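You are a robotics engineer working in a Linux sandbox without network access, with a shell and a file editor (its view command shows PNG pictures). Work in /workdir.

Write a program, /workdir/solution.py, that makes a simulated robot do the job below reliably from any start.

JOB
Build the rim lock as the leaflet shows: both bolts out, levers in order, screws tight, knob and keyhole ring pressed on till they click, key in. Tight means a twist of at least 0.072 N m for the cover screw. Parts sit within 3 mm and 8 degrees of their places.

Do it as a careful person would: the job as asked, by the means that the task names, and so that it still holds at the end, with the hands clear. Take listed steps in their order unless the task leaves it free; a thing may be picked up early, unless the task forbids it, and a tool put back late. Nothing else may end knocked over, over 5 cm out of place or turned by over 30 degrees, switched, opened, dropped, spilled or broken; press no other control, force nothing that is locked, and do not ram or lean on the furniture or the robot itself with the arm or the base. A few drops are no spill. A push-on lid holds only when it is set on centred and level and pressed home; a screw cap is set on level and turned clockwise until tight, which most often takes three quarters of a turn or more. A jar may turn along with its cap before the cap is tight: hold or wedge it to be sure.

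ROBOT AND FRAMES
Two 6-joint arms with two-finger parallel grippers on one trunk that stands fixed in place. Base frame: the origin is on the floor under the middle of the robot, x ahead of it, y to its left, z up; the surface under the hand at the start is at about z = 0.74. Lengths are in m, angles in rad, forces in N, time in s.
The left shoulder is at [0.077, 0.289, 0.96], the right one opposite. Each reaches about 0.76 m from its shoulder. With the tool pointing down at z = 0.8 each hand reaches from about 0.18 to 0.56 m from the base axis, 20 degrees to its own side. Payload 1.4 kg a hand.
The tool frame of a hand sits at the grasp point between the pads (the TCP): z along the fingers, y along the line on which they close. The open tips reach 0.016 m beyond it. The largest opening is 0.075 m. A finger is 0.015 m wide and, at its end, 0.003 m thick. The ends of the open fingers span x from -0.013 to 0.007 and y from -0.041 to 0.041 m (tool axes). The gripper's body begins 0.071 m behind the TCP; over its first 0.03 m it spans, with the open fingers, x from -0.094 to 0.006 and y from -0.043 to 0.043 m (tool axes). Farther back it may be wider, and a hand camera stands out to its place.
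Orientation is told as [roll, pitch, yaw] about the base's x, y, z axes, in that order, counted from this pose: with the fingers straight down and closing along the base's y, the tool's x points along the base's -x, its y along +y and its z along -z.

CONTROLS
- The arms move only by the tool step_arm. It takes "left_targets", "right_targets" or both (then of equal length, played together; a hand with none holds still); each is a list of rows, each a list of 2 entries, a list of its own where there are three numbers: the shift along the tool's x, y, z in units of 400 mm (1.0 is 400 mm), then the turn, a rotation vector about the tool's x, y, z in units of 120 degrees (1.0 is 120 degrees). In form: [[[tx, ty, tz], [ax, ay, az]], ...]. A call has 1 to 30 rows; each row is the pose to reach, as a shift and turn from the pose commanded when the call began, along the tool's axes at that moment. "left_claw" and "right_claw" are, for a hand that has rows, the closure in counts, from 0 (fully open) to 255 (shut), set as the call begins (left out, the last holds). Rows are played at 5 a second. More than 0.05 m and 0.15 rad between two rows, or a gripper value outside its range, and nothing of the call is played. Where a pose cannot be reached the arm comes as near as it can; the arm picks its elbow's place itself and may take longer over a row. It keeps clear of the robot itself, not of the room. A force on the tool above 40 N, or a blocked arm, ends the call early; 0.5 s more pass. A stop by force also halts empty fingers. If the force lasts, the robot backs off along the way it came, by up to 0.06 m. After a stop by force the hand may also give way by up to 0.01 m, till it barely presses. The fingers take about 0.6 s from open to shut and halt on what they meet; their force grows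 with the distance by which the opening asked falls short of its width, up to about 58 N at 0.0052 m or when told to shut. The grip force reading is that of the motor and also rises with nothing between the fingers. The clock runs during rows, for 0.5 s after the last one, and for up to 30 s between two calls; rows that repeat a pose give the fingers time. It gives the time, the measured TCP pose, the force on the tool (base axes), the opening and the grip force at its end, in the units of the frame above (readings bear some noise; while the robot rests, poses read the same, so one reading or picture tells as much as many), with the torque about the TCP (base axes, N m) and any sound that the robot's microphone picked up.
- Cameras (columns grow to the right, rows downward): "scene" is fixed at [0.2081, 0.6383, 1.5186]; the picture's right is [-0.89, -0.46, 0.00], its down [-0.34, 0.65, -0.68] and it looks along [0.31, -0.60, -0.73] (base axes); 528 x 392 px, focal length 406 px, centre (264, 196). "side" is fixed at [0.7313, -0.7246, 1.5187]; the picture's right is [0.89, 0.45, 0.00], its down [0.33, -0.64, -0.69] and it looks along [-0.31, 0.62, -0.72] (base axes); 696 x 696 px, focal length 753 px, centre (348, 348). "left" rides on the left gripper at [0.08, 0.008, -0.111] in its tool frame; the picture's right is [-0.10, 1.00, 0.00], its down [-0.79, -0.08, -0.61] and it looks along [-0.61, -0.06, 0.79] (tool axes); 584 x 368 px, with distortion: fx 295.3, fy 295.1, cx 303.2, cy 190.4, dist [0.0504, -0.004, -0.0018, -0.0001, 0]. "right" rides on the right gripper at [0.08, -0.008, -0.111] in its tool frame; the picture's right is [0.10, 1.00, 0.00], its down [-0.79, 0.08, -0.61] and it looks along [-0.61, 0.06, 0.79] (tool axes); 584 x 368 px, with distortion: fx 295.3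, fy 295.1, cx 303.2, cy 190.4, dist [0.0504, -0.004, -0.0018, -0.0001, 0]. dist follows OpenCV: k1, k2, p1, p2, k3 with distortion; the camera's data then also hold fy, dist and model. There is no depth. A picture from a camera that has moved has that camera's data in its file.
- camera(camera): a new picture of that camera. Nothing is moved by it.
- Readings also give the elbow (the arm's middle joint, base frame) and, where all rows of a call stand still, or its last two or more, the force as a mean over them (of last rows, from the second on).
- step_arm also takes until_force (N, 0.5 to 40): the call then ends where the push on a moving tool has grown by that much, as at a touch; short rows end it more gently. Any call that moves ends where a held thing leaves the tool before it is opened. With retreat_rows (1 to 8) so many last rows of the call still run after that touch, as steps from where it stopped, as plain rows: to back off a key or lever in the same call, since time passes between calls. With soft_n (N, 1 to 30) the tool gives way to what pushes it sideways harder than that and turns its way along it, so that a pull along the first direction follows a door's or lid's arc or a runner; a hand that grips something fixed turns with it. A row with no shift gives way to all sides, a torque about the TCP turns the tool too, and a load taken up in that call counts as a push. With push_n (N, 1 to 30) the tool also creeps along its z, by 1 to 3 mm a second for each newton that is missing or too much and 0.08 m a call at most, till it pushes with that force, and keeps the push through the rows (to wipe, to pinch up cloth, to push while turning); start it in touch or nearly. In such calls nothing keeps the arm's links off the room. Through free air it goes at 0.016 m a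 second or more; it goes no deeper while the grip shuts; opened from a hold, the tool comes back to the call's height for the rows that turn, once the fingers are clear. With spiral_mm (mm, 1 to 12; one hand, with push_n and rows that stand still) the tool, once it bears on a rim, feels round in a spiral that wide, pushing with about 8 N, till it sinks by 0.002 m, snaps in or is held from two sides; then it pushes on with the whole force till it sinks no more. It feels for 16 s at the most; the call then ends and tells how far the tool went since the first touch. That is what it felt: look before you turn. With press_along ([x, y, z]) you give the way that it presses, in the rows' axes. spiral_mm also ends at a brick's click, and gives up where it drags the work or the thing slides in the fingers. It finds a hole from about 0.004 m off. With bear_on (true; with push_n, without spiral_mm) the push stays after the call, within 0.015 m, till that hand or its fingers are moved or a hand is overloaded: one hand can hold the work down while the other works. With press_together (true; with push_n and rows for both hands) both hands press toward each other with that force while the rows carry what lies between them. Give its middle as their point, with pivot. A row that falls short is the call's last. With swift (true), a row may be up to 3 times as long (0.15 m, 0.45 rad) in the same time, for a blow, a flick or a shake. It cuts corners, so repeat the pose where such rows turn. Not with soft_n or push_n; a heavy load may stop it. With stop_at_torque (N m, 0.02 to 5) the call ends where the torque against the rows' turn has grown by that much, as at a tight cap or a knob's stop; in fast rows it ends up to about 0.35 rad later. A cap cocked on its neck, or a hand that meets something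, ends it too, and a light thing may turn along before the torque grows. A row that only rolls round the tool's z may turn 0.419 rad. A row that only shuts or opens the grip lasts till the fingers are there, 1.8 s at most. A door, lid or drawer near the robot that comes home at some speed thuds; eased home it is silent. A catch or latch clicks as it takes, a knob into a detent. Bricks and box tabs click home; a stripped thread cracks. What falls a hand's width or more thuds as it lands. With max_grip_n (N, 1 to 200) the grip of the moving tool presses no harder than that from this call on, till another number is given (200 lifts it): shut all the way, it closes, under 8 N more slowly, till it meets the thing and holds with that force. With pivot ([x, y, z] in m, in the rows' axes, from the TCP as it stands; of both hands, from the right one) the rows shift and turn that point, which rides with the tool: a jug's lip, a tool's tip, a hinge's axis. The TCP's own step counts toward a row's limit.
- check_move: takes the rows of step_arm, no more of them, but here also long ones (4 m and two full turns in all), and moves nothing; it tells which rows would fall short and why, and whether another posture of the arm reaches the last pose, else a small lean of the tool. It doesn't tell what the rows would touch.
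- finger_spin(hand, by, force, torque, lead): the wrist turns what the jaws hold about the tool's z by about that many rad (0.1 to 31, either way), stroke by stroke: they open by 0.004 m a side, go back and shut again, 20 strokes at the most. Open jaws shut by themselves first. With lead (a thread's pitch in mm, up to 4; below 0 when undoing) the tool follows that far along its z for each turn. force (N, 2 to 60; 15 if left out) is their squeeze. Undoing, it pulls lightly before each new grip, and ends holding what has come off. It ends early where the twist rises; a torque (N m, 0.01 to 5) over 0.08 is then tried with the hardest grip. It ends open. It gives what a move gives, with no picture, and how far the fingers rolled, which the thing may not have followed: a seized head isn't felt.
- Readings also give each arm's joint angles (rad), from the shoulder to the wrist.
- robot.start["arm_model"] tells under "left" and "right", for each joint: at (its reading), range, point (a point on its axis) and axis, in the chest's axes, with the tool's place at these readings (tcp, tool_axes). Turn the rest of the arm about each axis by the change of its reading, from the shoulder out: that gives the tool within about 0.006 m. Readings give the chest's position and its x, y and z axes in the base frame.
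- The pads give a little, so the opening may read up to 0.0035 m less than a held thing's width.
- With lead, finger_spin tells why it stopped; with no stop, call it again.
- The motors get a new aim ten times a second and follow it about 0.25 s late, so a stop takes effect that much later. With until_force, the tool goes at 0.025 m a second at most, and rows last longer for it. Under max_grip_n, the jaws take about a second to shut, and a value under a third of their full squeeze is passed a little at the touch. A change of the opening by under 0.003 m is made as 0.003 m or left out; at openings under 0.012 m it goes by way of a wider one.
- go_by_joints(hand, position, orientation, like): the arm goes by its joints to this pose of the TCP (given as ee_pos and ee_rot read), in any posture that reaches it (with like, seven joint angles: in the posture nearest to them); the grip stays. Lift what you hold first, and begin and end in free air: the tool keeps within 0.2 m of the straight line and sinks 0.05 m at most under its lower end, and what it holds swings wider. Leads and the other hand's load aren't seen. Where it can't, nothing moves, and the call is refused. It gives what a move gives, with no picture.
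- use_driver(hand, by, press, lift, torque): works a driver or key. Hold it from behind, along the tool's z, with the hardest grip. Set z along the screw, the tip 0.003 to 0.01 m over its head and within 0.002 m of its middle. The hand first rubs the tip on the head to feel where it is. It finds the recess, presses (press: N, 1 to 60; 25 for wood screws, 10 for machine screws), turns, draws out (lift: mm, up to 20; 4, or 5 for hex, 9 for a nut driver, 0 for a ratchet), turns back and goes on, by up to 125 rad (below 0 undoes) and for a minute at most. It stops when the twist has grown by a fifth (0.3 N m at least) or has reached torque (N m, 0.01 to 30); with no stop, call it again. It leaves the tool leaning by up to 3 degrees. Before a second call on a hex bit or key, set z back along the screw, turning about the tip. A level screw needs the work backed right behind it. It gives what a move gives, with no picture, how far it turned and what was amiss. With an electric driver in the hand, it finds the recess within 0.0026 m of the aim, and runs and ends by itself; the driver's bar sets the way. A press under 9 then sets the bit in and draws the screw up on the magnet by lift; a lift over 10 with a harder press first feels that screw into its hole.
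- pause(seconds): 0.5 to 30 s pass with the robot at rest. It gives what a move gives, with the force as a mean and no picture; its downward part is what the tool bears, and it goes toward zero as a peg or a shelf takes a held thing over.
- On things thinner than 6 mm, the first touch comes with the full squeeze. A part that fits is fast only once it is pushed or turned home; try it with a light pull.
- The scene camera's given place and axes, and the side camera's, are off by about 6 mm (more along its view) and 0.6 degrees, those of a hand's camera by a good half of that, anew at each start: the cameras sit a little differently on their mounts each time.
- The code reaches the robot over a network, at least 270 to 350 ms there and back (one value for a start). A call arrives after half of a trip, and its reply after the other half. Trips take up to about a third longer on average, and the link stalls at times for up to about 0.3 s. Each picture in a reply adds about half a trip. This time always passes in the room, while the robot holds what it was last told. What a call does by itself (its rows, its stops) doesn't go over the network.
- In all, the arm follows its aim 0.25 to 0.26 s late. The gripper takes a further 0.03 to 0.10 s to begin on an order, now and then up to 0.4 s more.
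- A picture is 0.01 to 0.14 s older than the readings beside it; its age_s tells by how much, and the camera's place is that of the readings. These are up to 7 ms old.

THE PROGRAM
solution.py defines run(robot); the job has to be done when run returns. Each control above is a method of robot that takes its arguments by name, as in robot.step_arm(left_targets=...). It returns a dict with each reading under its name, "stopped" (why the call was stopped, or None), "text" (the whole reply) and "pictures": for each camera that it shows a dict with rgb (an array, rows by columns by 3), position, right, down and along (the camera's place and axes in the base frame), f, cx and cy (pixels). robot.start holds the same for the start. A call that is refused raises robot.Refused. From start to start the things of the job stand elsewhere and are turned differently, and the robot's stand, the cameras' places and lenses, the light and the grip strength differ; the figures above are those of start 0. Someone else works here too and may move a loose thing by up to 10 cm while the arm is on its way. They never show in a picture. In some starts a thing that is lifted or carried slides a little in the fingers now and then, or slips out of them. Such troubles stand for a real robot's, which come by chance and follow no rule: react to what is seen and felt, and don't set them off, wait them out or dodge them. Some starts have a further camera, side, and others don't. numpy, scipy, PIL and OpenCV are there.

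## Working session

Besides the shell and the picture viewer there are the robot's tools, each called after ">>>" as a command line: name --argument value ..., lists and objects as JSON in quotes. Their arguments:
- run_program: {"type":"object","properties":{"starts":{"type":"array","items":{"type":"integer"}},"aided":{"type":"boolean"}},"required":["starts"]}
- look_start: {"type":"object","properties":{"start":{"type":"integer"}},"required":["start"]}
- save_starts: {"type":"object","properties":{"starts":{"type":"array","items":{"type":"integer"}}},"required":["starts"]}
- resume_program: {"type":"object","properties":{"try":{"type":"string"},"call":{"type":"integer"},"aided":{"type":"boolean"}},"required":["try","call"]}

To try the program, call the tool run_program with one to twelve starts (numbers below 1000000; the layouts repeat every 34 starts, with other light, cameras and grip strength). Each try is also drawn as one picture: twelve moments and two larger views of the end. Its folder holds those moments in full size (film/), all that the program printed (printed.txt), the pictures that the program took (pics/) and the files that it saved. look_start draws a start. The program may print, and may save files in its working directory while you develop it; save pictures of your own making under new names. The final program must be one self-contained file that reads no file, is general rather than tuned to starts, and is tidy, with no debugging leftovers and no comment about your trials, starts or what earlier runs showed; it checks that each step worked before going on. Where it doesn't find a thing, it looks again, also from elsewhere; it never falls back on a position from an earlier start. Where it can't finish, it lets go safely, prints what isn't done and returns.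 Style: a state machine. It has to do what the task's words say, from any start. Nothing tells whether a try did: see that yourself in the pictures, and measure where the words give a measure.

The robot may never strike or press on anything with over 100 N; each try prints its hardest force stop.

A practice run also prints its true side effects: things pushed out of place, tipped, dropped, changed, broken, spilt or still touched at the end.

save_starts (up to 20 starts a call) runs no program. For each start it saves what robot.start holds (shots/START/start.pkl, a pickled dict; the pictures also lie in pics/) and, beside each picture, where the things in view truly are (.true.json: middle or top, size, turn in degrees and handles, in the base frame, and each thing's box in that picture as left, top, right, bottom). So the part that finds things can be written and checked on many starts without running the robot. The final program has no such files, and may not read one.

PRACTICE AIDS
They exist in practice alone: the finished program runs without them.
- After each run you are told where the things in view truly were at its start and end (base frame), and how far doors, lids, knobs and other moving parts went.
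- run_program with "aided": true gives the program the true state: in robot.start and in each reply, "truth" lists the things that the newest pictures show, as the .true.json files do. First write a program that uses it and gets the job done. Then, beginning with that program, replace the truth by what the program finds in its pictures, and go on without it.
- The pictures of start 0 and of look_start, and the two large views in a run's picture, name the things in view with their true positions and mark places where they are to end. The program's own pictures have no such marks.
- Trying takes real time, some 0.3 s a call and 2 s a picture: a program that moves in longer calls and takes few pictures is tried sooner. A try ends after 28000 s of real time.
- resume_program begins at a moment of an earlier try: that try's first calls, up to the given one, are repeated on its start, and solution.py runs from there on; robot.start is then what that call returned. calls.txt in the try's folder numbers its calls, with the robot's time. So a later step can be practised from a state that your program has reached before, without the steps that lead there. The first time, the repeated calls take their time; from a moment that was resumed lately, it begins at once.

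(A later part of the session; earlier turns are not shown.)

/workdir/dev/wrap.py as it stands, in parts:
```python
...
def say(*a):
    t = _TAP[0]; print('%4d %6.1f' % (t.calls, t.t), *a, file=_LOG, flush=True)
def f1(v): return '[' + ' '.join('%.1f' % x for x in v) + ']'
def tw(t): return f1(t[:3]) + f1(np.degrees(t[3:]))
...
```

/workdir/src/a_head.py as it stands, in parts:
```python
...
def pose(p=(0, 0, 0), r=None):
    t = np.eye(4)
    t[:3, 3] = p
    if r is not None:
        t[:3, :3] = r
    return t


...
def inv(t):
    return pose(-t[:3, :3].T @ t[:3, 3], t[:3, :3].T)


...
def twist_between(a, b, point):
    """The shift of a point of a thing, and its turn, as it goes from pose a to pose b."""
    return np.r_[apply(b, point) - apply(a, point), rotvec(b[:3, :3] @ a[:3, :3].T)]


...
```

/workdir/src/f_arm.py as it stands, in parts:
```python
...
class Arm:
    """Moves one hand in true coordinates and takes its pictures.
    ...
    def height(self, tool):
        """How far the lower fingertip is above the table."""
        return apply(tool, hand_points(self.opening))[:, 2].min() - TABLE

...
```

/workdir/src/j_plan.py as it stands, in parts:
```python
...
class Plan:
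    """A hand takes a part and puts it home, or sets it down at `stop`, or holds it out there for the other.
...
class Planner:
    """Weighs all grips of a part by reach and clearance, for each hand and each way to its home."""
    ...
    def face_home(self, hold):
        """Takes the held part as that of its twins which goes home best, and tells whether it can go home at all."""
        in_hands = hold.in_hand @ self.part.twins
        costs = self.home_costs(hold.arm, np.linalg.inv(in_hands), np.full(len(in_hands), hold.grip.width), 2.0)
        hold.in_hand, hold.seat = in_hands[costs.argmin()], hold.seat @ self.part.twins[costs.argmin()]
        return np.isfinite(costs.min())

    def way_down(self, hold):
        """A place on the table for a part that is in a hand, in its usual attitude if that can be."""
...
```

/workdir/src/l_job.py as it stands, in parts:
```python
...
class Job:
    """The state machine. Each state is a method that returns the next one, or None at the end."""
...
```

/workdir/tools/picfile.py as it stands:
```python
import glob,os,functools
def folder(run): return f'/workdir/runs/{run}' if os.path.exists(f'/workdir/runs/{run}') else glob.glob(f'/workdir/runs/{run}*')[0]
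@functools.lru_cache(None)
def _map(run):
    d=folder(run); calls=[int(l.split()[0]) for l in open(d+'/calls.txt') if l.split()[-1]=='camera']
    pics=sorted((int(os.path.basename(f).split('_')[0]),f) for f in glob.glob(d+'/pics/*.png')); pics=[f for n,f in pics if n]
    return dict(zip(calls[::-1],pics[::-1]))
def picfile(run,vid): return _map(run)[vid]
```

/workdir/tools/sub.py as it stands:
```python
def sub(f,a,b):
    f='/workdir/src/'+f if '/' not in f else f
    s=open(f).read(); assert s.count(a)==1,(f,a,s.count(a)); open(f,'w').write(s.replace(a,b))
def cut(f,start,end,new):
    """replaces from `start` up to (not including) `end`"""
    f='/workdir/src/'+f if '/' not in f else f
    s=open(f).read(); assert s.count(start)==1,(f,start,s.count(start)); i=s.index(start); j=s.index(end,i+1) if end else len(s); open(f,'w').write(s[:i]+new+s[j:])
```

```bash
cd /workdir && sed -n 1,98p src/a_head.py && cat src/k_screw.py && cat src/k_hunt.py
```

```text
"""Builds the rim lock with two arms, guided by the hand cameras.

Lengths are in millimetres and poses are 4x4 matrices in the robot's base frame.
"""
import functools
import itertools
import re
import zlib
from dataclasses import dataclass, field

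import cv2
import numpy as np
from scipy import ndimage
from scipy.spatial import ConvexHull
from scipy.spatial.transform import Rotation

TABLE, TABLE_COLOUR = 740.0, np.array([0.775, 1.0, 1.015])
X, Y, Z = np.eye(3)
HAND_DOWN = np.diag([-1.0, 1.0, -1.0])


class Setback(Exception):
    """A step did not work out; the state machine may try it again."""


# ---------------------------------------------------------------- poses

def unit(v):
    return v / (np.linalg.norm(v, axis=-1, keepdims=True) + 1e-12)


def rot(vector):
    return Rotation.from_rotvec(vector).as_matrix()


def turn(axis, degrees):
    return rot(np.asarray(axis) * np.radians(degrees))


def rotvec(matrix):
    return Rotation.from_matrix(matrix).as_rotvec()


def pose(p=(0, 0, 0), r=None):
    t = np.eye(4)
    t[:3, 3] = p
    if r is not None:
        t[:3, :3] = r
    return t


def flat(x, y, z, yaw=0.0):
    return pose((x, y, z), turn(Z, yaw))


def inv(t):
    return pose(-t[:3, :3].T @ t[:3, 3], t[:3, :3].T)


def apply(t, points):
    return np.asarray(points) @ t[:3, :3].T + t[:3, 3]


def apply_each(poses, points):
    return points @ np.swapaxes(poses[..., :3, :3], -1, -2) + poses[..., None, :3, 3]


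def shifted(t, by):
    return pose(t[:3, 3] + by, t[:3, :3])


def nudged(t, twist, about):
    """Shifts t by twist[:3] and turns it by twist[3:] round the point `about`."""
    r = rot(twist[3:])
    return pose(about + twist[:3] + r @ (t[:3, 3] - about), r @ t[:3, :3])


def twist_between(a, b, point):
    """The shift of a point of a thing, and its turn, as it goes from pose a to pose b."""
    return np.r_[apply(b, point) - apply(a, point), rotvec(b[:3, :3] @ a[:3, :3].T)]


def angle_between(a, b):
    return np.degrees(np.linalg.norm(rotvec(a[:3, :3] @ b[:3, :3].T)))


def heading(v):
    return np.degrees(np.arctan2(v[1], v[0]))


def steps(limit, step):
    return np.arange(-int(limit / step), int(limit / step) + 1) * step


def sigmas(shift, degrees):
    return np.r_[np.ones(3) * shift, np.radians(np.ones(3) * degrees)]




# ---------------------------------------------------------------- turning a screw with the fingers

class Spinner:
    """One hand, upright over a screw that stands in its hole."""
    YAWS = np.arange(360, -360, -7.5)
    PITCH, TIGHT = 0.7, 0.1
    OPEN, SHUT = 19.0, 6.5

    def __init__(self, bench, screw, leniency):
        self.bench, self.screw, self.leniency = bench, screw, leniency
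        self.home = bench.case.where @ screw.home
        self.arm = bench.use(max(bench.arms, key=lambda arm: len(self.sweep(arm))))
        self.yaws = self.sweep(self.arm)
        if len(self.yaws) < 8:
            raise Setback(f"no hand can turn the {screw.name}")

    def tools(self, yaws):
        """Poses with the fingertips round the head, just above the cover."""
        return np.array([pose(apply(self.home, Z * 31), turn(Z, yaw) @ HAND_DOWN) for yaw in yaws])

    def sweep(self, arm):
        """The longest clockwise run of yaws that an arm can go through."""
        tools = self.tools(self.YAWS)
        runs, count = ndimage.label(np.minimum(arm.leeway(tools), arm.leeway(moved(tools, 18 * Z))) > 3)
        return max((self.YAWS[runs == k + 1] for k in range(count)), key=len, default=[])

    def measure(self):
        """Looks at the screw, and tells how far it stands above its seat."""
        self.arm.set_opening(self.OPEN)
        self.arm.travel(shifted(self.tools(self.yaws)[0], 14 * Z))
        view = self.arm.look()
        self.home = self.bench.sight_lock(view) @ self.screw.home
        guess = shifted(self.home, Z * (self.screw.where - self.home)[2, 3])
        score, self.screw.where = track(Match([view], SCREW, self.bench.others(self.screw)), guess, self.home,
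                                        sigmas((0.4, 0.4, 2), (3, 3, 0.1)), ([0], [0], steps(8, 1), [0], [0], [0]))
        height = (self.screw.where - self.home)[2, 3]
        if score < 0.27 * self.leniency or height * self.leniency < -3:
            raise Setback(f"the {self.screw.name} is not in its hole")
        return height

    def run_down(self, depth):
        """Turns the screw in, stroke by stroke, by about that depth or till it grows stiff."""
        arm, tools = self.arm, self.tools(self.yaws)
        aims = arm.aims_for(tools)
        arm.land(tools[0], Z, 10)
        start = arm.aim
        for _ in range(int(depth / self.PITCH * len(self.YAWS) / 2 / len(aims)) + 1):
            start = shifted(start, 0.7 * twist_between(arm.tool, tools[0], TIPS)[:3])
            arm.set_opening(self.SHUT)
            gripped = arm.opening > self.SHUT + 0.3
            stiff = gripped and not arm.try_play(aims, stop_at_torque=self.TIGHT + 0.04)
            arm.set_opening(self.OPEN)
            if stiff or not gripped:
                break
            arm.play([shifted(aim, 4 * Z) for aim in (*aims[::-3], start, start)], swift=True)
            arm.play([shifted(start, 2 * Z), start])
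        arm.move(shifted(arm.tool, 14 * Z))

    def tighten(self):
        """Turns on with the wrist's own feel for the twist, and tells whether that rose to the full torque at once."""
        arm = self.arm
        arm.land(self.tools(self.yaws)[0], Z, 10)
        arm.take(arm.robot.finger_spin(hand=arm.side, by=2.0, force=20, torque=self.TIGHT, lead=self.PITCH))
        rolled = re.search(r"fingers rolled: (-?[\d.]+)", arm.reply["text"])
        tight = "rose to the torque" in arm.reply["text"] and bool(rolled) and abs(float(rolled[1])) < 0.8
        arm.lose_aim()
        arm.move(shifted(arm.tool, 16 * Z))
        return tight


# ---------------------------------------------------------------- looking for a part that has gone astray

def novelty(view, before):
    """From 0 to 1, how much each pixel differs from an earlier picture from the same place, shadows aside."""
    now = view.tints(0.9)
    then = sample(before.tints(0.9), before.project(view.ground(TABLE + 20)))
    then += np.median((now - then)[::4, ::4], axis=(0, 1))
    low, high = (spread(then, np.ones((3, 3), np.uint8)) for spread in (cv2.erode, cv2.dilate))
    change = np.maximum(np.maximum(now - high, (low - now) * np.float32([0.25, 1, 1])), 0)
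    return ramp(np.linalg.norm(change / (0.2, 0.06, 0.06), axis=2), 0.4, 1.1)


def jostled(poses, centre, spread, rng):
    """The poses, each shifted and turned at random about a point of the thing."""
    twists = rng.normal(size=(len(poses), 6)) * spread * (rng.random((len(poses), 6)) < 0.6)
    result = poses.copy()
    result[:, :3, :3] = rot(twists[:, 3:]) @ poses[:, :3, :3]
    result[:, :3, 3] += twists[:, :3] + (poses - result)[:, :3, :3] @ centre
    return result


class Hunt:
    """Looks for a part that may lie anywhere and anyhow, by its colour and by what has changed on the bench."""
    POINTS = 300

    def __init__(self, bench, part, leniency=1.0):
        self.bench, self.part, self.leniency = bench, part, leniency
        self.revisited, self.tried, self.finds = {}, [], []
        self.last = apply(part.last_seen, part.shape.centre)

    # ---- pictures

    def add(self, view, before=None):
        """Works out, from -1 to 1, how much each pixel of a picture speaks for the part."""
        bench, part = self.bench, self.part
        view.materials = materials(view)
        table, free, own = (view.materials[name] for name in ("table", "free", part.colour))
        table *= (1 - own * (part.colour == "green")) * ~silhouette(view, bench.others(part), 0)    # steel may mirror the table
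        unlike = [thing for thing in bench.things if part.colour in ("red", "green", "blue") or (
            thing is not bench.case and part.colour in ("brass", "yellow") and thing.colour in ("dark", "steel"))]
        known = silhouette(view, bench.others(part), 2) | (bench.clutter.gap(view.ground(TABLE + 3)) < 3)
        pro, con = np.where(known, own * ~silhouette(view, bench.others(part, *unlike), 2), 1 - table), table
        if before and before.scene[part] is not None:
            stale = [(thing.shape, then) for thing, then in before.scene.items()
                     if then is not None and (thing is part or not np.array_equal(then, thing.where))]
            stale += [(thing.shape, thing.where) for thing, then in before.scene.items()
                      if thing.where is not None and thing is not part and not np.array_equal(then, thing.where)]
            fresh, changed = ~silhouette(view, stale, 3), novelty(view, before)
            pro = np.where(fresh, changed * (1 - table), pro)
            con = np.maximum(con, fresh * (1 - 0.7 * own))
        view.signs = (free * (pro - (1 - pro) * con)).astype(np.float32)
        view.materials["sought"] = (1 + view.signs) / 2
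        return view

    def revisit(self, before):
        if before not in self.revisited:
            view = self.bench.look_from(before.arm, before.arm.true_pose(before.reading))
            self.revisited[before] = self.add(self.bench.register(view) if before in self.bench.lock_views else view, before)
        return self.revisited[before]

    # ---- poses

    def agreement(self, views, where):
        """From -1 to 1, how much the pixels that a pose covers speak for the part."""
        points, others = apply(where, (self.part.mark or self.part.shape).some(self.POINTS)), self.bench.others(self.part)
        signs = [sign for view in views for sign in sample(view.signs, view.project(points))[view.sees(points + Z, others)]]
        return sum(signs) / (len(signs) + 10)

    def room(self, points):
        return np.minimum(gaps(points, self.bench.others(self.part)), points[..., 2] - TABLE)

    def likelihood(self, views, poses):
        """How well each pose covers the signs of the part, and rests on something without sinking into it."""
        shape = self.part.shape
        points = apply_each(poses, shape.some(self.POINTS))
        cell, covered = 1.3 * np.sqrt(shape.area / self.POINTS), 0.0
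        for view in views:
            uv = view.project(points)
            size = cell * view.focal[0] / np.linalg.norm(points[0, 0] - view.eye)
            cells = (uv // size).astype(int) % 32 @ (32, 1) + 1024 * np.arange(len(poses))[:, None]
            covered += (sample(view.signs, uv) / np.bincount(cells.ravel())[cells]).sum(1)
        room = self.room(points[:, :100] + Z)
        return covered * cell ** 2 / (shape.area / 4 * len(views)) - 2 * (room < 0).mean(1) - 0.03 * room.min(1).clip(2)

    def rough_poses(self, views, spot):
        """A few unlike poses near a spot that suit the signs, by random search."""
        part, shape, rng = self.part, self.part.shape, np.random.default_rng(0)
        square = np.tile(Rotation.create_group("O").as_matrix(), (100, 1, 1))
        turns = np.concatenate([Rotation.random(1200, random_state=0).as_matrix(),
                                spun(2, rng.uniform(0, 2 * np.pi, len(square)))[:, :3, :3] @ square])
        poses = np.array([lying(shape, r, TABLE) for r in turns])
        poses[:, :2, 3] += spot[:2] + rng.normal(size=(len(poses), 2)) * (4 + shape.radius / 5)
        poses[:, 2, 3] += rng.uniform(-0.3, 1, len(poses)).clip(0) * min(self.bench.roof(spot[None])[0] - TABLE, 45)
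        scores = np.concatenate([self.likelihood(views, some) for some in np.array_split(poses, 4)])
        for count, scale in zip(np.geomspace(120, 24, 22).astype(int), np.geomspace(1, 0.1, 22)):
            best = np.argsort(-scores)[:count]
            tries = jostled(np.repeat(poses[best], 9, 0), shape.centre, scale * sigmas(6 + shape.radius / 6, 25), rng)
            tries[::9] = poses[best]
            results = self.likelihood(views, tries).reshape(count, 9)
            poses, scores = tries[results.argmax(1) + 9 * np.arange(count)], results.max(1)
        unlike = []
        for where in poses[np.argsort(-scores)]:
            if all(np.dot(part.apart(where, other), (3, 1)) > 14 for other in unlike):
                unlike.append(where)
        middle = pose(shape.centre)
        flips = [unlike[0] @ middle @ pose(r=turn(axis, 180)) @ inv(middle) for axis in (X, Y, Z)]
        return unlike[:6] + flips

    def settled(self, views, where):
        """Slides a pose along the line of sight till it rests on something, since pictures tell distances poorly."""
        points, slides = apply(where, self.part.shape.skin), steps(10, 0.5)
        sight = unit(sum(unit(view.eye - points.mean(0)) for view in views))
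        room = self.room(points + slides[:, None, None] * sight).min(1)
        return shifted(where, sight * slides[np.argmin(np.abs(room - 0.3).clip(0.6) + np.abs(slides) / 4)])

    def polished(self, views, where):
        """Score and mean pose of the fits to each picture by itself, since each camera may be a little off."""
        centre = self.part.shape.centre
        matches = [self.bench.match([view], self.part, where) for view in views]
        fits = [match.refine(where, pose(apply(where, centre)), sigmas((1.5, 1.5, 0.5), 1.5)) for match in matches]
        twist = np.mean([twist_between(where, fit, centre) for fit in fits], axis=0)
        return np.mean([match.score(fit) for match, fit in zip(matches, fits)]), nudged(where, twist, apply(where, centre))

    def fit(self, views, guess):
        match, frame = self.bench.match(views, self.part, guess), pose(apply(guess, self.part.shape.centre), guess[:3, :3])
        swing = steps(1, 1) * min(8.0, 200 / self.part.shape.radius)
        found = match.search(guess, frame, *[steps(3, 1.5)] * 3, swing, swing, swing)
        found = match.refine(match.refine(found, frame, sigmas(2, 4)), frame, sigmas(2, 4), (1, 0.7, 0.7))
        resting, floating = self.polished(views, self.settled(views, found)), self.polished(views, found)
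        return resting if resting[0] > 0.85 * floating[0] else floating

    def convincing(self, score, agreement):
        least = self.part.least_score
        return score > self.leniency * least and score + 0.4 * agreement > np.sqrt(self.leniency) * (least + 0.13)

    def is_decoy(self, score, where):
        """An empty hole looks a little like the screw that belongs in it."""
        seats = [self.bench.case.where @ part.home for part in self.bench.parts if part.finish == "screw"]
        return self.part.finish == "screw" and score < 0.43 and min(self.part.apart(where, seat)[0] for seat in seats) < 8

    def examine(self, spot):
        """Takes a close look at a spot, and tells whether the part is there beyond doubt."""
        bench, part = self.bench, self.part
        self.tried.append(spot)
        close = [self.add(bench.register(view) if bench.over_lock(spot, 70) else view) for view in bench.look_twice(spot)]
        if not close:
            return False
        if bench.over_lock(spot, 40):
            close += map(self.revisit, bench.lock_views)
        views = list(dict.fromkeys(close + best_views(list(self.revisited.values()), part.shape, pose(spot), [], 2)))
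        home, guesses = bench.case.where @ part.home, self.rough_poses(views, spot)
        guesses += [home] if bench.over_lock(spot, 0) else [part.nearest_rest(guess) for guess in guesses[:1] + guesses[-3:]]
        guesses += [where for where in (part.last_seen, *[where for _, where in bench.sightings(part, close)])
                    if np.linalg.norm(apply(where, part.shape.centre) - spot) < 35]
        fits = [self.fit(close, guess) for guess in guesses]
        fits = [(0 if self.is_decoy(score, where) else score, where) for score, where in fits]
        merits = ([score + 0.06 * (part.rests_at(where, 3) or part.apart(where, home)[0] < 3) for score, where in fits]
                  + 0.2 * self.likelihood(views, np.array([where for _, where in fits])))
        return self.note(views, *fits[merits.argmax()])

    def note(self, views, score, where):
        """Keeps a fit that may be the part, and tells whether it is beyond doubt.

        It is worth less in mid-air, in clutter, within another thing, and where nothing has changed or finds came to nothing.
        """
        bench, part = self.bench, self.part
        middle, skin = apply(where, part.shape.centre), apply(where, part.shape.skin)
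        letdowns = sum(np.linalg.norm(middle - other) < 30 for other in part.found_at)
        unmoved = not letdowns and np.linalg.norm(middle - self.last) < 8 and part.rests_at(part.last_seen, 2)
        agreement = 1.0 if unmoved else self.agreement(views, where)
        homely = max(np.linalg.norm(middle - self.last) / 3, part.apart(where, bench.case.where @ part.home)[0]) < 5
        change = self.agreement([view for view in self.revisited.values() if view in views], where)
        worth = (score + 0.1 * min(agreement, 0.4) + (0.2 if unmoved else 0.25 * min(change, 0)) - 0.04 * min(letdowns, 3)
                 - 0.015 * max(self.room(skin).min() - 4, 0) - 0.12 * (bench.clutter.gap(skin) < 3).mean()
                 - 0.4 * sunk_share(part.shape, where, bench.others(part)) + 0.08 * (homely and agreement > 0.3))
        if min(score, worth) < 0.8 * self.leniency * part.least_score or not bench.off_leaflet(middle):
            return False
        self.finds.append((worth, where))
        return self.convincing(score, agreement) and worth > (1.8 if part.colour == "steel" else 1) * part.least_score + 0.02

    # ---- searches

    def suspects(self):
        """The spots at which the pictures show signs of the part, the likeliest first."""
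        bench, shape, chart = self.bench, self.part.shape, Chart(self.revisited.values(), TABLE + 12, [], "sought")
        size = (3 + shape.radius / 2.5) / Chart.CELL
        shares = cv2.GaussianBlur(chart.looks[0].clip(0), (0, 0), size) * 2 * np.pi * (size * Chart.CELL) ** 2 / (shape.area / 6)
        shares *= bench.off_leaflet(chart.cells) & (platform_gap(chart.cells) > -5) & (bench.clutter.inward(chart.cells) > -3)
        peaks = (shares == ndimage.maximum_filter(shares, int(3 * size))) & (shares > 0.15)
        spots = chart.cells[peaks]
        ranks = np.abs(np.log(shares[peaks])) + np.linalg.norm((spots - self.last)[:, :2], axis=1) / 150
        return spots[np.argsort(ranks + (bench.leaflet_gap(spots) < 25))]

    def look_into(self, spots, count):
        fresh = (spot for spot in spots if all(np.linalg.norm((spot - other)[:2]) > 15 for other in self.tried))
        return any(map(self.examine, itertools.islice(fresh, count)))

    def search(self, befores, count):
        """Takes some pictures again, and by turns examines signs of the part, its last place and shapes like it."""
        for before in befores:
            self.revisit(before)
        beneath = np.r_[self.last[:2], min(self.last[2], self.bench.roof(self.last[None])[0])]
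        sightings = self.bench.sightings(self.part, list(self.revisited.values()))
        kinds = self.suspects(), [beneath], [apply(where, self.part.shape.centre) for _, where in sightings[:2]]
        ranked = sorted(itertools.chain(*map(enumerate, kinds)), key=lambda pair: pair[0])
        return self.look_into([spot for _, spot in ranked], count)

    def search_anew(self):
        self.revisited, self.tried = {view: self.add(view) for view in self.bench.look_round()}, []
        return self.search([], 6)

    def find(self):
        """Looks where the part was last and near there, then all over the bench, and then once more from other places.

        It stops at a find that is beyond doubt, and tells whether there was one.
        """
        bench, part = self.bench, self.part
        part.where = None
        near = best_views(bench.bench_views, COVER, flat(*self.last[:2], TABLE), [], 2)
        return (part.colour == "steel" and part.rests_at(part.last_seen, 2) and self.look_into([self.last], 1)
                or self.search(bench.lock_views + near[:1] if bench.over_lock(self.last, 90) else near, 4)
                or self.search(bench.lock_views + bench.bench_views, 4) or self.search_anew())

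    def settle(self):
        """Takes the best find for the part."""
        bench, part = self.bench, self.part
        if not self.finds:
            raise Setback(f"the {part.name} was not found")
        _, where = max(self.finds, key=lambda find: find[0])
        skin = apply(where, part.shape.skin)
        alone = gaps(skin, bench.others(part)).min() > 4 and bench.clutter.gap(skin).min() > 2
        part.lay(where, 6 if alone else 2.5)
        part.found_at.append(part.middle)

    def at_home(self):
        """Looks at the lock from two sides, and tells whether the part is in its place."""
        bench, part = self.bench, self.part
        views, home = [self.revisit(before) for before in bench.lock_views], bench.case.where @ part.home
        slips = steps(6, 1), steps(6, 1), [0, 3], [0], [0], steps(9, 3)
        score, part.where = track(bench.match(views, part, home), home, pose(apply(home, part.shape.centre)),
                                  sigmas((1, 1, 1), (1.5, 1.5, 2)), slips)
        return self.convincing(score, self.agreement(views, part.where)) and part.is_in(home)
```

```bash
cd /workdir && export OMP_NUM_THREADS=1 && cat > /tmp/chk.py <<'E'
import ast,builtins,dis,re,collections,types
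src=open('/workdir/solution.py').read(); ns={}; code=compile(src,'s','exec'); 
import importlib.util,sys
spec=importlib.util.spec_from_file_location('sol','/workdir/solution.py'); m=importlib.util.module_from_spec(spec); sys.modules['sol']=m; spec.loader.exec_module(m); ns=vars(m)
def walk(c):
    yield c
    for k in c.co_consts:
        if isinstance(k,types.CodeType): yield from walk(k)
for c in walk(code):
    for i in dis.get_instructions(c):
        if i.opname=='LOAD_GLOBAL' and i.argval not in ns and not hasattr(builtins,i.argval): print('UNDEF',i.argval,c.co_name)
words=collections.Counter(re.findall(r'\w+',src)); t=ast.parse(src)
for n in ast.walk(t):
    if isinstance(n,(ast.FunctionDef,ast.ClassDef)) and words[n.name]<2: print('unused',n.name)
    if isinstance(n,ast.Name) and isinstance(n.ctx,ast.Store) and words[n.id]<2: print('unused var',n.id,n.lineno)
    if isinstance(n,ast.Attribute) and isinstance(n.ctx,ast.Store) and words[n.attr]<2: print('unused attr',n.attr,n.lineno)
    if isinstance(n,ast.FunctionDef):
        st={x.id for x in ast.walk(n) if isinstance(x,ast.Name) and isinstance(x.ctx,ast.Store)}|{a.arg for a in n.args.args}
        ld={x.id for x in ast.walk(n) if isinstance(x,ast.Name) and isinstance(x.ctx,ast.Load)}
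        for v in st-ld-{'_','self'}: print('unused local',v,n.name)
for k,l in enumerate(src.split('\n')):
    if len(l)>130: print(k+1,l)
E
timeout 120 python3 /tmp/chk.py; grep -n -i "trial\|start [0-9]\|layout\|earlier run\|debug\|todo" solution.py; ls runs/054_start147/snap | sort -n | head -3; grep -m2 "== next_part" runs/054_start147/log.txt
```

```text
unused local eye horizon
unused local eye horizon
unused local eye edges
unused local eye hides
unused __setitem__
unused __getitem__
unused local points roof
unused __post_init__
2109         spot = crest[np.argmin(np.linalg.norm(crest - arm.linkage.base, axis=1) + 2 * np.linalg.norm(crest - part.middle, axis=1))]
0.pkl
170.pkl
185.pkl
 170  511.9 == next_part None (real 1125 s, cpu 171 s, 308 MB)
 210  614.6 == next_part deadbolt (real 1207 s, cpu 174 s, 308 MB)
```

```bash
cd /workdir && export OMP_NUM_THREADS=1 && python3 - <<'E'
import sys; sys.path.insert(0,'tools')
from sub import sub
sub('src/j_plan.py','''        spot = crest[np.argmin(np.linalg.norm(crest - arm.linkage.base, axis=1) + 2 * np.linalg.norm(crest - part.middle, axis=1))]
''','''        far, off_middle = (np.linalg.norm(crest - point, axis=1) for point in (arm.linkage.base, part.middle))
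        spot = crest[np.argmin(far + 2 * off_middle)]
''')
E
python3 tools/mk.py --resume 054_start147 170 && time timeout 500 python3 tools/dryall.py 054_start147 2>&1 | tail -15
```

```text
1737993
fit: the rose sits badly in the fingers
fit: the rose sits badly in the fingers
fit: the rose sits badly in the fingers
fit: the rose sits badly in the fingers
fit: the rose sits badly in the fingers
fit: the rose sits badly in the fingers
fit: the rose sits badly in the fingers
fit: the rose sits badly in the fingers
fit: the rose sits badly in the fingers
fit: the rose sits badly in the fingers
fit: the rose sits badly in the fingers
fit: the rose sits badly in the fingers
Not done: rose, keyhole ring, knob, key
calls 2442 sim 3815 real 400 fitted 13
max RSS MB 312
real	6m41.684s
user	6m42.947s
sys	0m7.780s
```

```bash
cd /workdir && cat tools/dryall.py && grep -n "rose" runs/054_start147/log.txt | head -20 && ls -t /tmp/*/log.txt /workdir/log.txt /tmp/log.txt 2>/dev/null | head
```

```text
"""dryall.py RUN CALL: plays the built solution.py (made with --resume RUN CALL) against a kinematic stand-in, to catch coding slips"""
import sys,os,pickle,json,cv2,time
RUN_=sys.argv[1]; os.makedirs('/tmp/dry',exist_ok=True); os.chdir('/tmp/dry')
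exec(compile(open('/workdir/solution.py').read(),'solution.py','exec'))
pic={s:dict(json.load(open(f'/workdir/runs/{RUN_}/pics/000_{s}.json')),rgb=cv2.imread(f'/workdir/runs/{RUN_}/pics/000_{s}.png')[:,:,::-1].copy()) for s in('left','right')}
class Dry:
    class Refused(Exception): pass
    start=None; P=None; t=0.0
    def init(s):
        if s.P is None: A=_JOB[0].bench.arms; s.P={a.side:a.aim.copy() for a in A}; s.op={a.side:a.opening/1000 for a in A}; s.A={a.side:a for a in A}
    def reply(s,text=''):
        s.init(); r=dict(stopped=None,text=text,time=s.t)
        for k,T in s.P.items():
            a=s.A[k]
            if a.weight: T=a.linkage.tool(a.linkage.joints(T)+a.droop(a.true_pose(T)))
            r[k+'_ee_pos']=T[:3,3]/1000; r[k+'_ee_rot']=Rotation.from_matrix(T[:3,:3]@HAND_DOWN).as_euler('xyz'); r[k+'_opening']=s.op[k]; r[k+'_wrist_force']=[0,0,0]
        return r
    def step_arm(s,**kw):
        s.init(); f=3 if kw.get('swift') else 1; json.dumps(kw)
        for k in s.P:
            if k+'_targets' in kw:
                T0=s.P[k]; assert len(kw[k+'_targets'])<=30; s.t+=.5+.2*len(kw[k+'_targets'])
                for t,a in kw[k+'_targets']:
                    T=T0@pose(np.array(t)*400,rot(np.radians(np.array(a)*120))); assert np.linalg.norm((T-s.P[k])[:3,3])<50*f and angle_between(T,s.P[k])<8.6*f,(np.linalg.norm((T-s.P[k])[:3,3]),angle_between(T,s.P[k])); s.P[k]=T
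            if k+'_claw' in kw:
                j=_JOB[0]; g=j.plan and (j.plan.taker_grip if j.plan.taker is s.A[k] else j.plan.grip)
                s.op[k]=max(.075*(1-kw[k+'_claw']/255),(g.width-.5)/1000 if g and kw[k+'_claw']==255 else 0, 0.008 if j.part and 'screw' in j.part.name and not j.hold else 0)
        return s.reply('heard: snap' if sys._getframe(4).f_code.co_name=='press' else '')
    def go_by_joints(s,**kw): json.dumps(kw); s.init(); s.P[kw['hand']]=s.A[kw['hand']].aim.copy(); return s.reply()
    def pause(s,**kw): s.t+=.5; return s.reply()
    def camera(s,camera): return dict(pictures={camera:pic[camera]},text='')
    def finger_spin(s,**kw): json.dumps(kw); return s.reply('fingers rolled: 0.3; rose to the torque')
_t=track
def track(match,guess,*a,**k): _t(match,guess,*a,**k); return 0.6,guess
_c=Hunt.convincing; Hunt.convincing=lambda s,a,b:_c(s,a,b) or True
_f=Hold.firm; Hold.firm=property(lambda s:True)
_m=Spinner.measure if 'Spinner' in globals() else None
def measure(s): _m(s); s.n=getattr(s,'n',0)+1; return 3.0 if s.n==1 else 0.5
Spinner.measure=measure
run(Dry())
import resource; print('max RSS MB',resource.getrusage(resource.RUSAGE_SELF).ru_maxrss//1024)
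589: 689 1843.0    <finger_spin {'hand': 'right', 'by': 2.0, 'force': 20, 'torque': 0.1, 'lead': 0.7}> fingers rolled: 0.82 | strokes: 3 | stopped: the twist at the wrist rose to the torque asked for {}
605: 719 1938.9    <finger_spin {'hand': 'right', 'by': 2.0, 'force': 20, 'torque': 0.1, 'lead': 0.7}> fingers rolled: 0.471 | strokes: 2 | stopped: the twist at the wrist rose to the torque asked for {}
692: 854 2305.8    <finger_spin {'hand': 'right', 'by': 2.0, 'force': 20, 'torque': 0.1, 'lead': 0.7}> fingers rolled: 0.454 | strokes: 2 | stopped: the twist at the wrist rose to the torque asked for {}
754: 910 2452.7 == choose rose (real 5036 s, cpu 216 s, 325 MB)
756: 910 2452.7 == pick rose (real 5037 s, cpu 218 s, 325 MB)
770: 925 2485.1 == fit rose (real 5059 s, cpu 218 s, 325 MB)
783: 935 2518.8     FEEL rose True calls 4 [-0.4 1.3 0.9][-0.0 -0.2 0.1]
785: 938 2523.8 == fasten rose (real 5159 s, cpu 219 s, 325 MB)
786: 938 2523.8 == check rose (real 5159 s, cpu 219 s, 325 MB)
793: 946 2548.7    CONVINCING rose score 0.66 agreement 0.97
794: 946 2548.7 == next_part rose (real 5177 s, cpu 220 s, 325 MB)
/tmp/dry/log.txt
```

```bash
cd /workdir && diff bak/src_054/j_plan.py src/j_plan.py; sed -n 1,100p src/k_hold.py
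```

```text
29a30,37
> def with_twins(part, grips):
>     return [Grip(twin @ grip.tool, grip.width, grip.slack, grip.cost, grip.final) for twin in part.twins for grip in grips]
> 
> 
> def columns(grips):
>     return (np.array([getattr(grip, key) for grip in grips]) for key in ("tool", "width", "slack", "cost", "final"))
> 
> 
45c53
<     With `drag` it only lays a fingertip on the part and draws it that far.
---
>     With `drag` it only draws the part that far along the bench, under a fingertip if the grip has no slack.
68,70c76,77
<         self.grips = [Grip(twin @ g.tool, g.width, g.slack, g.cost, g.final) for twin in part.twins for g in grips]
<         self.tools, self.widths, self.slacks, self.own, final = (np.array([getattr(g, key) for g in self.grips])
<                                                                  for key in ("tool", "width", "slack", "cost", "final"))
---
>         self.grips = with_twins(part, grips)
>         self.tools, self.widths, self.slacks, self.own, final = columns(self.grips)
203,205c210,212
<     def with_drag(self):
<         """The best plan that draws the part, under a fingertip, to where it can be taken."""
<         part, plans = self.part, []
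---
>     def touches(self, arm, opening):
>         """Grips that lay a fingertip on the part's crest."""
>         part = self.part
207a215,216
>         far, off_middle = (np.linalg.norm(crest - point, axis=1) for point in (arm.linkage.base, part.middle))
>         spot = crest[np.argmin(far + 2 * off_middle)]
208a218,226
>         turns = turns[(turns[:, 2, 2] < -0.3) & (turns[:, 2, 0] < 0.6)]
>         tips = hand_points(opening)[:20] @ np.swapaxes(turns, 1, 2)
>         lowest = np.exp(tips[..., 2:].min(1, keepdims=True) - tips[..., 2:])
>         return [Grip(inv(part.where) @ pose(spot - tip, r), opening, 0, opening / 50, False)
>                 for tip, r in zip((tips * lowest).sum(1) / lowest.sum(1), turns)]
> 
>     def with_drag(self):
>         """The best plan that draws the part along the bench to where it can be taken."""
>         part, plans = self.part, []
210,219c228,232
<         for arm, opening in itertools.product(self.bench.arms, (0.0, WIDEST)):
<             spot = crest[np.argmin(np.linalg.norm(crest - arm.linkage.base, axis=1)
<                                    + 2 * np.linalg.norm(crest - part.middle, axis=1))]
<             tips = hand_points(opening)[:20] @ np.swapaxes(turns, 1, 2)
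<             lowest = np.exp(tips[..., 2:].min(1, keepdims=True) - tips[..., 2:])
<             tools = np.array([pose(spot - tip, r) for tip, r in zip((tips * lowest).sum(1) / lowest.sum(1), turns)])
<             tools = tools[(turns[:, 2, 2] < -0.3) & (turns[:, 2, 0] < 0.6)]
<             widths = np.full(len(tools), opening)
<             costs = self.costs(arm, tools, widths, 0, 20 * Z) + opening / 50 + part.shunned(inv(part.where) @ tools)
<             among = np.argsort(costs)[:60]
---
>         for arm in self.bench.arms:
>             grips = self.touches(arm, 0.0) + self.touches(arm, WIDEST) + with_twins(part, part.tows)
>             tools, widths, slacks, own, _ = columns(grips)
>             costs = self.costs(arm, part.where @ tools, widths, slacks, 20 * Z) + own + part.shunned(tools)
>             among = np.argsort(costs)[:120]
221,224c234,237
<                 total = costs[among] + sum(self.costs(arm, moved(tools[among], share * by), widths[among], 0, 20 * Z)
<                                            for share in (0.5, 1)) / 4
<                 tool = inv(part.where) @ tools[among[total.argmin()]]
<                 plans.append(Plan(total.min() + onward + self.DRAG + 2 * len(part.found_at), arm, Grip(tool, opening, 0, 0, False), drag=by))
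---
>                 total = costs[among] + sum(self.costs(arm, shifted(part.where, share * by) @ tools[among], widths[among],
>                                                       slacks[among], 20 * Z) for share in (0.5, 1)) / 4
>                 plans.append(Plan(total.min() + onward + self.DRAG + 2 * len(part.found_at), arm,
>                                   grips[among[total.argmin()]], drag=by))


# ---------------------------------------------------------------- a part in a hand

def track(match, guess, frame, doubt, *searches, toll=0.0):
    """Score and pose of a thing that most likely lies at the guess, but may have moved within some ranges.

    A move has to improve the score by `toll` for each mm.
    """
    spreads = (1.5, 1, 0.7, 0.7)
    near = match.refine(guess, frame, doubt, spreads)
    best = match.score(near), near
    bar = 1.15 * best[0] + 0.03
    for ranges in searches:
        far = match.refine(match.search(guess, frame, *ranges), frame, 3 * doubt, spreads)
        score, way = match.score(far), np.linalg.norm(apply(far - near, match.shape.skin), axis=1).max()
        if score - toll * way > bar:
            best, bar = (score, far), score - toll * way
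    return best


class Hold:
    """A part between the fingers of one hand."""
    SPOTS = np.dstack(np.meshgrid(steps(4, 0.25), steps(4, 0.25)))
    SWINGS, BEARING, TURNING = (2.0, 3.5, 5.0, 5.0), 0.4, 1.15

    def __init__(self, bench, arm, part, grip, where):
        """Shuts the fingers on a part that is at `where`."""
        self.bench, self.arm, self.part, self.grip = bench, arm, part, grip
        off = inv(arm.tool) @ where @ grip.tool
        self.in_hand = self.seat = pose(off[:3, 3] * (1, 0, 1), rot(rotvec(off[:3, :3]) * Y)) @ inv(grip.tool)
        self.slip, arm.clicked, part.fast = pose(), False, False
        self.centre_search((0, 0))
        if grip.width < 13:
            arm.set_opening(0, 3)
        arm.set_opening(0)

    def bear(self):
        self.arm.load, self.arm.weight = apply(self.in_hand, self.part.shape.some(200)), self.part.weight

    @property
    def where(self):
        return self.arm.tool @ self.in_hand

    @property
    def firm(self):
        return max(0.85 * self.grip.width - 4.3, 0.6) < self.arm.opening < self.grip.width + 2

    def tool_for(self, where):
        return where @ inv(self.in_hand)

    def inspect(self, view):
        """Measures how the part sits in the fingers, starting both from how it was taken and from where it slipped to."""
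        tool, where = self.arm.tool, self.arm.tool @ self.seat
        up = (where[:3, :3] @ self.part.home[2, :3]) if self.grip.final else Z
        frame = pose(apply(tool, Z * 10), np.c_[unit(np.cross(tool[:3, 1], up)), tool[:3, 1],
                                                unit(np.cross(np.cross(tool[:3, 1], up), tool[:3, 1]))])
        large = self.part.shape.radius > 20
        slips = [(steps(6, 1), steps(1, 1), steps(6, 2), [0], steps(12, 2), steps(2, 2)),
                 (steps(2, 1), steps(1, 1), steps(2, 2), [0], steps(6, 2), steps(20, 1))] if large else []
        match, doubt = self.bench.match([view], self.part, where), sigmas((0.7, 0.4, 0.6), (0.7, 1.5, 1.5))
        score, where = max(track(match, tool @ self.slip @ self.seat, frame, doubt, *slips, toll=0.006),
                           track(match, where, frame, doubt), key=lambda fit: fit[0])
        self.in_hand = inv(tool) @ where
        shift, angle = self.part.apart(self.slip @ self.seat, self.in_hand)
        if large and (shift > 1.5 or angle > 2.5):
            self.slip = self.in_hand @ inv(self.seat)
        self.part.where = None
        self.bear()
        return score

    def seen_from(self, view):
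        """Measures how the part sits in the fingers from the other hand's picture, and tells its pose in that picture."""
        guess, fingers = self.arm.tool, hand_shapes(self.arm.opening)[:2]
        match = Match([view], Group((self.part.shape, self.in_hand), *fingers))
        frame = pose(apply(guess, TIPS), view.camera[:3, :3])
        tool = match.search(guess, frame, steps(9, 1), steps(9, 1), steps(6, 3) + 3, [0], [0], steps(2, 2))
        tool = match.refine(tool, frame, sigmas(2, 1))
        sight = unit(apply(tool, TIPS) - view.eye)
        tool = shifted(tool, sight * (sight @ twist_between(tool, guess, TIPS)[:3]))    # the motors tell the distance better
        match = Match([view], self.part.shape, [(shape, tool @ where) for shape, where in fingers])
        _, where = track(match, tool @ self.in_hand, tool @ pose(10 * Z), sigmas((1, 0.5, 1), (0.5, 2, 1)),
                         (steps(4, 1), [0], steps(4, 1), [0], steps(10, 1), [0]), toll=0.006)
        self.in_hand = self.seat = inv(tool) @ where
        self.slip = pose()
        return where

    # ---- feeling it into its place

    def offset(self, home):
        return apply(self.where, self.part.tip) - apply(home, self.part.tip)

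    def centre_search(self, spot):
        """Sets how likely the way in is to lie at each of the spots."""
        self.belief = 1 / (1 + ((self.SPOTS - spot) ** 2).sum(-1) / 4) ** 2

    def stir(self, home, spot, heights, swings, forces):
        """Circles about a spot at some heights, twisting a little and bearing down, and tells where the part ends up."""
        part, arm, phases = self.part, self.arm, self.TURNING * np.arange(len(heights))
        tip = apply(home, part.tip)
```

```bash
cd /workdir && awk '/== choose rose/{f=1} f' /tmp/dry/log.txt | head -60 | cut -c1-170; sed -n 754,784p runs/054_start147/log.txt | cut -c1-170
```

```text
1819 2930.1 == choose rose (real 295 s, cpu 304 s, 312 MB)
1819 2930.1    plan left cost 6.0 width 46 at [716.6 208.5 743.8] tilt 45° direct
1819 2930.1 == pick rose (real 297 s, cpu 305 s, 312 MB)
1820 2934.0     travel right 3.9 s [-0.0 0.3 -0.0][-0.0 0.0 0.1]
1821 2935.3     opening left 61.5 -> 61.5 tool went [0.0 0.0 0.0]
1822 2941.0     travel left 5.7 s [0.2 1.6 -0.3][0.1 0.0 0.1]
1824 2941.5    track v[1824] ROSE score 0.02 moved [0.0 0.2 0.0][-0.0 -0.0 0.0]
1825 2944.0       ease  [0.0 0.7 -0.3][0.1 0.0 0.0]
1827 2944.5    track v[1827] ROSE score 0.02 moved [-0.1 -0.6 0.0][-0.0 0.0 0.0]
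1828 2947.4       ease onward [-1.3 -0.0 -3.4][0.2 0.4 0.1]
1828 2947.4     landed in 1 [-1.3 -0.0 -5.4][0.2 0.4 0.1]
1831 2949.0    track v[1831] ROSE score 0.02 moved [-0.0 0.2 -0.0][-0.0 -0.0 0.0]
1832 2951.9       ease onward [-1.3 -0.0 -3.4][0.2 0.4 0.1]
1833 2954.8       ease onward [-1.3 -0.0 -3.4][0.2 0.4 0.1]
1833 2954.8     landed in 2 [-0.9 -0.0 -5.4][0.2 0.4 0.1]
1834 2956.1     opening left 0.0 -> 45.5 tool went [0.0 0.0 0.0]
1836 2956.6    track v[1836] ROSE score 0.01 moved [0.0 0.0 -0.0][-0.0 -0.0 0.0]
1836 2956.6    track v[1836] ROSE score 0.01 moved [0.0 0.0 -0.0][-0.0 -0.0 0.0]
1839 2958.8    track v[1839] ROSE score 0.01 moved [0.0 0.0 0.0][-0.0 0.0 0.0]
1839 2958.8    track v[1839] ROSE score 0.01 moved [0.0 0.0 0.0][-0.0 0.0 0.0]
1839 2958.8 == fit rose (real 297 s, cpu 306 s, 312 MB)
1839 2958.8 SETBACK fit rose Setback('the rose sits badly in the fingers')
1839 2958.8 == recover rose (real 297 s, cpu 306 s, 312 MB)
1840 2959.3 == put_back rose (real 297 s, cpu 306 s, 312 MB)
1840 2959.3 == set_down rose (real 298 s, cpu 306 s, 312 MB)
1841 2964.0     travel left 4.7 s [-0.2 -0.1 -0.2][0.1 0.0 -0.1]
1843 2964.5    track v[1843] ROSE score 0.01 moved [0.0 0.0 0.0][-0.0 0.0 0.0]
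1843 2964.5    track v[1843] ROSE score 0.01 moved [0.0 0.0 0.0][-0.0 0.0 0.0]
1844 2968.2       ease onward [-4.5 0.5 -5.5][0.1 1.0 0.0]
1846 2970.4     opening left 49.5 -> 49.4 tool went [0.0 0.0 0.0]
1849 2972.4    track v[1849] ROSE score 0.01 moved [-0.2 0.6 -0.0][-0.0 -0.0 -0.0]
1849 2972.4 == choose rose (real 298 s, cpu 307 s, 312 MB)
1849 2972.4    plan left cost 5.3 width 46 at [513.0 308.8 743.8] tilt 45° direct
1849 2972.4 == pick rose (real 300 s, cpu 308 s, 312 MB)
1850 2973.7     opening left 61.5 -> 61.5 tool went [0.0 0.0 0.0]
1851 2977.8     travel left 4.1 s [0.1 -0.4 -0.4][0.1 0.0 -0.1]
1853 2978.3    track v[1853] ROSE score 0.03 moved [-1.3 -0.6 0.0][-0.0 0.0 -0.0]
1854 2980.8       ease  [0.0 0.2 -0.4][0.1 0.0 -0.0]
1856 2981.3    track v[1856] ROSE score 0.01 moved [0.2 0.2 -0.0][-0.0 0.0 -0.0]
1857 2984.2       ease onward [0.4 -0.4 -2.2][0.1 0.2 0.0]
1857 2984.2     landed in 1 [0.4 -0.4 -4.2][0.1 0.2 0.0]
1860 2985.6    track v[1860] ROSE score 0.01 moved [0.1 -0.3 0.1][-0.0 0.0 -0.0]
1861 2988.5       ease onward [0.4 -0.4 -2.2][0.1 0.2 0.0]
1861 2988.5     landed in 1 [0.4 -0.4 -4.2][0.1 0.2 0.0]
1862 2989.8     opening left 0.0 -> 45.5 tool went [0.0 0.0 0.0]
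1864 2990.3    track v[1864] ROSE score 0.00 moved [-0.0 -0.0 -0.0][-0.0 -0.0 0.0]
1864 2990.3    track v[1864] ROSE score 0.00 moved [-0.0 -0.0 -0.0][-0.0 -0.0 0.0]
1867 2992.5    track v[1867] ROSE score 0.00 moved [-0.0 0.0 -0.1][-0.1 -0.0 0.0]
1867 2992.5    track v[1867] ROSE score 0.00 moved [-0.0 0.0 -0.1][-0.1 -0.0 0.0]
1867 2992.5 == fit rose (real 300 s, cpu 309 s, 312 MB)
1867 2992.5 SETBACK fit rose Setback('the rose sits badly in the fingers')
1867 2992.5 == recover rose (real 300 s, cpu 309 s, 312 MB)
1868 2993.0 == put_back rose (real 300 s, cpu 309 s, 312 MB)
1868 2993.0 == set_down rose (real 301 s, cpu 309 s, 312 MB)
1869 2997.1     travel left 4.1 s [-0.1 1.3 -0.2][0.1 0.0 0.1]
1871 2997.6    track v[1871] ROSE score 0.00 moved [-0.0 -0.0 -0.1][-0.0 -0.1 0.0]
1871 2997.6    track v[1871] ROSE score 0.00 moved [-0.0 -0.0 -0.1][-0.0 -0.1 0.0]
1872 3001.3       ease onward [-4.3 1.1 -5.5][0.2 1.0 0.0]
1874 3003.5     opening left 49.5 -> 49.4 tool went [0.0 0.0 0.0]
1877 3005.5    track v[1877] ROSE score 0.01 moved [-0.1 1.1 -0.0][0.0 -0.0 -0.0]
 910 2452.7 == choose rose (real 5036 s, cpu 216 s, 325 MB)
 910 2452.7    plan left cost 6.0 width 46 at [716.6 208.5 743.8] tilt 45° direct
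 910 2452.7 == pick rose (real 5037 s, cpu 218 s, 325 MB)
 911 2459.3     travel right 6.6 s [-1.1 1.5 0.4][0.4 0.3 0.2]
 912 2461.2     opening left 61.5 -> 61.8 tool went [0.4 -0.2 1.1]
 913 2467.3     travel left 6.1 s [0.1 1.6 2.2][0.2 -0.2 0.1]
 915 2468.8    track v[915] ROSE score 0.65 moved [-0.5 0.5 -0.4][-0.1 -0.0 -0.0]
 916 2472.2       ease  [-0.3 -1.6 -0.4][0.2 0.0 -0.2]
 918 2473.5    track v[918] ROSE score 0.65 moved [-0.3 -0.3 -0.4][0.1 0.2 0.0]
 919 2477.4       ease onward [0.7 0.0 2.3][0.1 -0.2 0.1]
 919 2477.4     landed in 1 [0.7 0.0 0.3][0.1 -0.2 0.1]
 920 2479.3     opening left 0.0 -> 44.5 tool went [1.1 -0.4 0.1]
 922 2480.8    track v[922] ROSE score 0.62 moved [-0.8 0.1 -0.6][0.1 0.6 0.0]
 922 2480.8    track v[922] ROSE score 0.62 moved [-0.8 0.1 -0.6][0.1 0.6 0.0]
 925 2485.1    track v[925] ROSE score 0.60 moved [-0.6 0.0 -0.6][0.0 0.4 0.0]
 925 2485.1    track v[925] ROSE score 0.60 moved [-0.6 0.0 -0.6][0.0 0.4 0.0]
 925 2485.1 == fit rose (real 5059 s, cpu 218 s, 325 MB)
 926 2492.6     travel left 7.5 s [0.6 1.3 4.1][-0.0 -0.1 -0.1]
 928 2494.0    track v[928] ROSE score 0.64 moved [-0.5 0.5 -0.5][0.4 0.2 -0.0]
 928 2494.0    track v[928] ROSE score 0.64 moved [-0.5 0.5 -0.5][0.4 0.2 -0.0]
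 928 2494.0    track v[928] COVER score 0.58 moved [0.1 1.7 -1.2][0.0 0.2 -0.1]
 929 2497.6       ease  [0.9 0.6 0.6][0.2 -0.1 0.0]
 931 2498.9    track v[931] ROSE score 0.59 moved [-0.4 0.3 -0.5][0.1 0.1 0.0]
 931 2498.9    track v[931] ROSE score 0.59 moved [-0.4 0.3 -0.5][0.1 0.1 0.0]
 931 2498.9    track v[931] COVER score 0.44 moved [-0.3 -0.6 -1.4][0.4 -0.1 1.1]
 932 2506.3      tap [0.0 0.0] rim 11.5 swing 2.0 -> [1.6 -0.6 12.5]
 933 2513.0      tap [0.0 0.0] rim 12.5 swing 3.5 -> [-0.5 2.2 3.8]
 934 2515.9      push -> [-0.6 1.2 0.8]
 935 2518.8      push -> [-0.4 1.3 0.9]
 935 2518.8     FEEL rose True calls 4 [-0.4 1.3 0.9][-0.0 -0.2 0.1]
 937 2521.9     opening left 49.5 -> 49.4 tool went [-0.0 -0.0 0.2]
```

```bash
cd /workdir && export OMP_NUM_THREADS=1 && cat > dev/x16.py <<'E'
_sv = Job.survey
def survey(self):
    r = _sv(self); b = self.bench
    for p in b.parts:
        p.fitted = p.name not in ('latch', 'spring', 'first screw', 'rose', 'keyhole ring', 'key')
        p.failed_grips = [pose()] * 1 if not p.fitted else []
        p.shunned = lambda tools: 0
    return r
Job.survey = survey
def fit(self):
    ok = Planner(self.bench, self.part).face_home(self.hold); h = self.hold
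    say('    FACE', self.part.name, ok, 'in hand off', tw(twist_between(inv(h.grip.tool), h.seat, self.part.shape.centre)), tw(twist_between(h.seat, h.in_hand, self.part.shape.centre)))
    self.plan = Plan(stop=Planner(self.bench, self.part).way_down(self.hold)); self.done = True
    return self.set_down
Job.fit = fit
_sd = Job.set_down
def set_down(self):
    r = _sd(self)
    if getattr(self, 'done', False): self.done = False; self.part.fitted = True; self.plan = None; self.setbacks = 0; return self.next_part
    return r
Job.set_down = set_down
def snapshot(job, state): pass
_ft = Arm.feel_table
def feel_table(self):
    t = self.tool; r = _ft(self); say('    FELT from %.1f at %.1f' % (self.height(t), r), f1((self.tool - t)[:3, 3])); return r
Arm.feel_table = feel_table
E
python3 tools/mk.py --extra dev/x16.py --stop "time.time()-_T0>1150"
```

```text
165251
```

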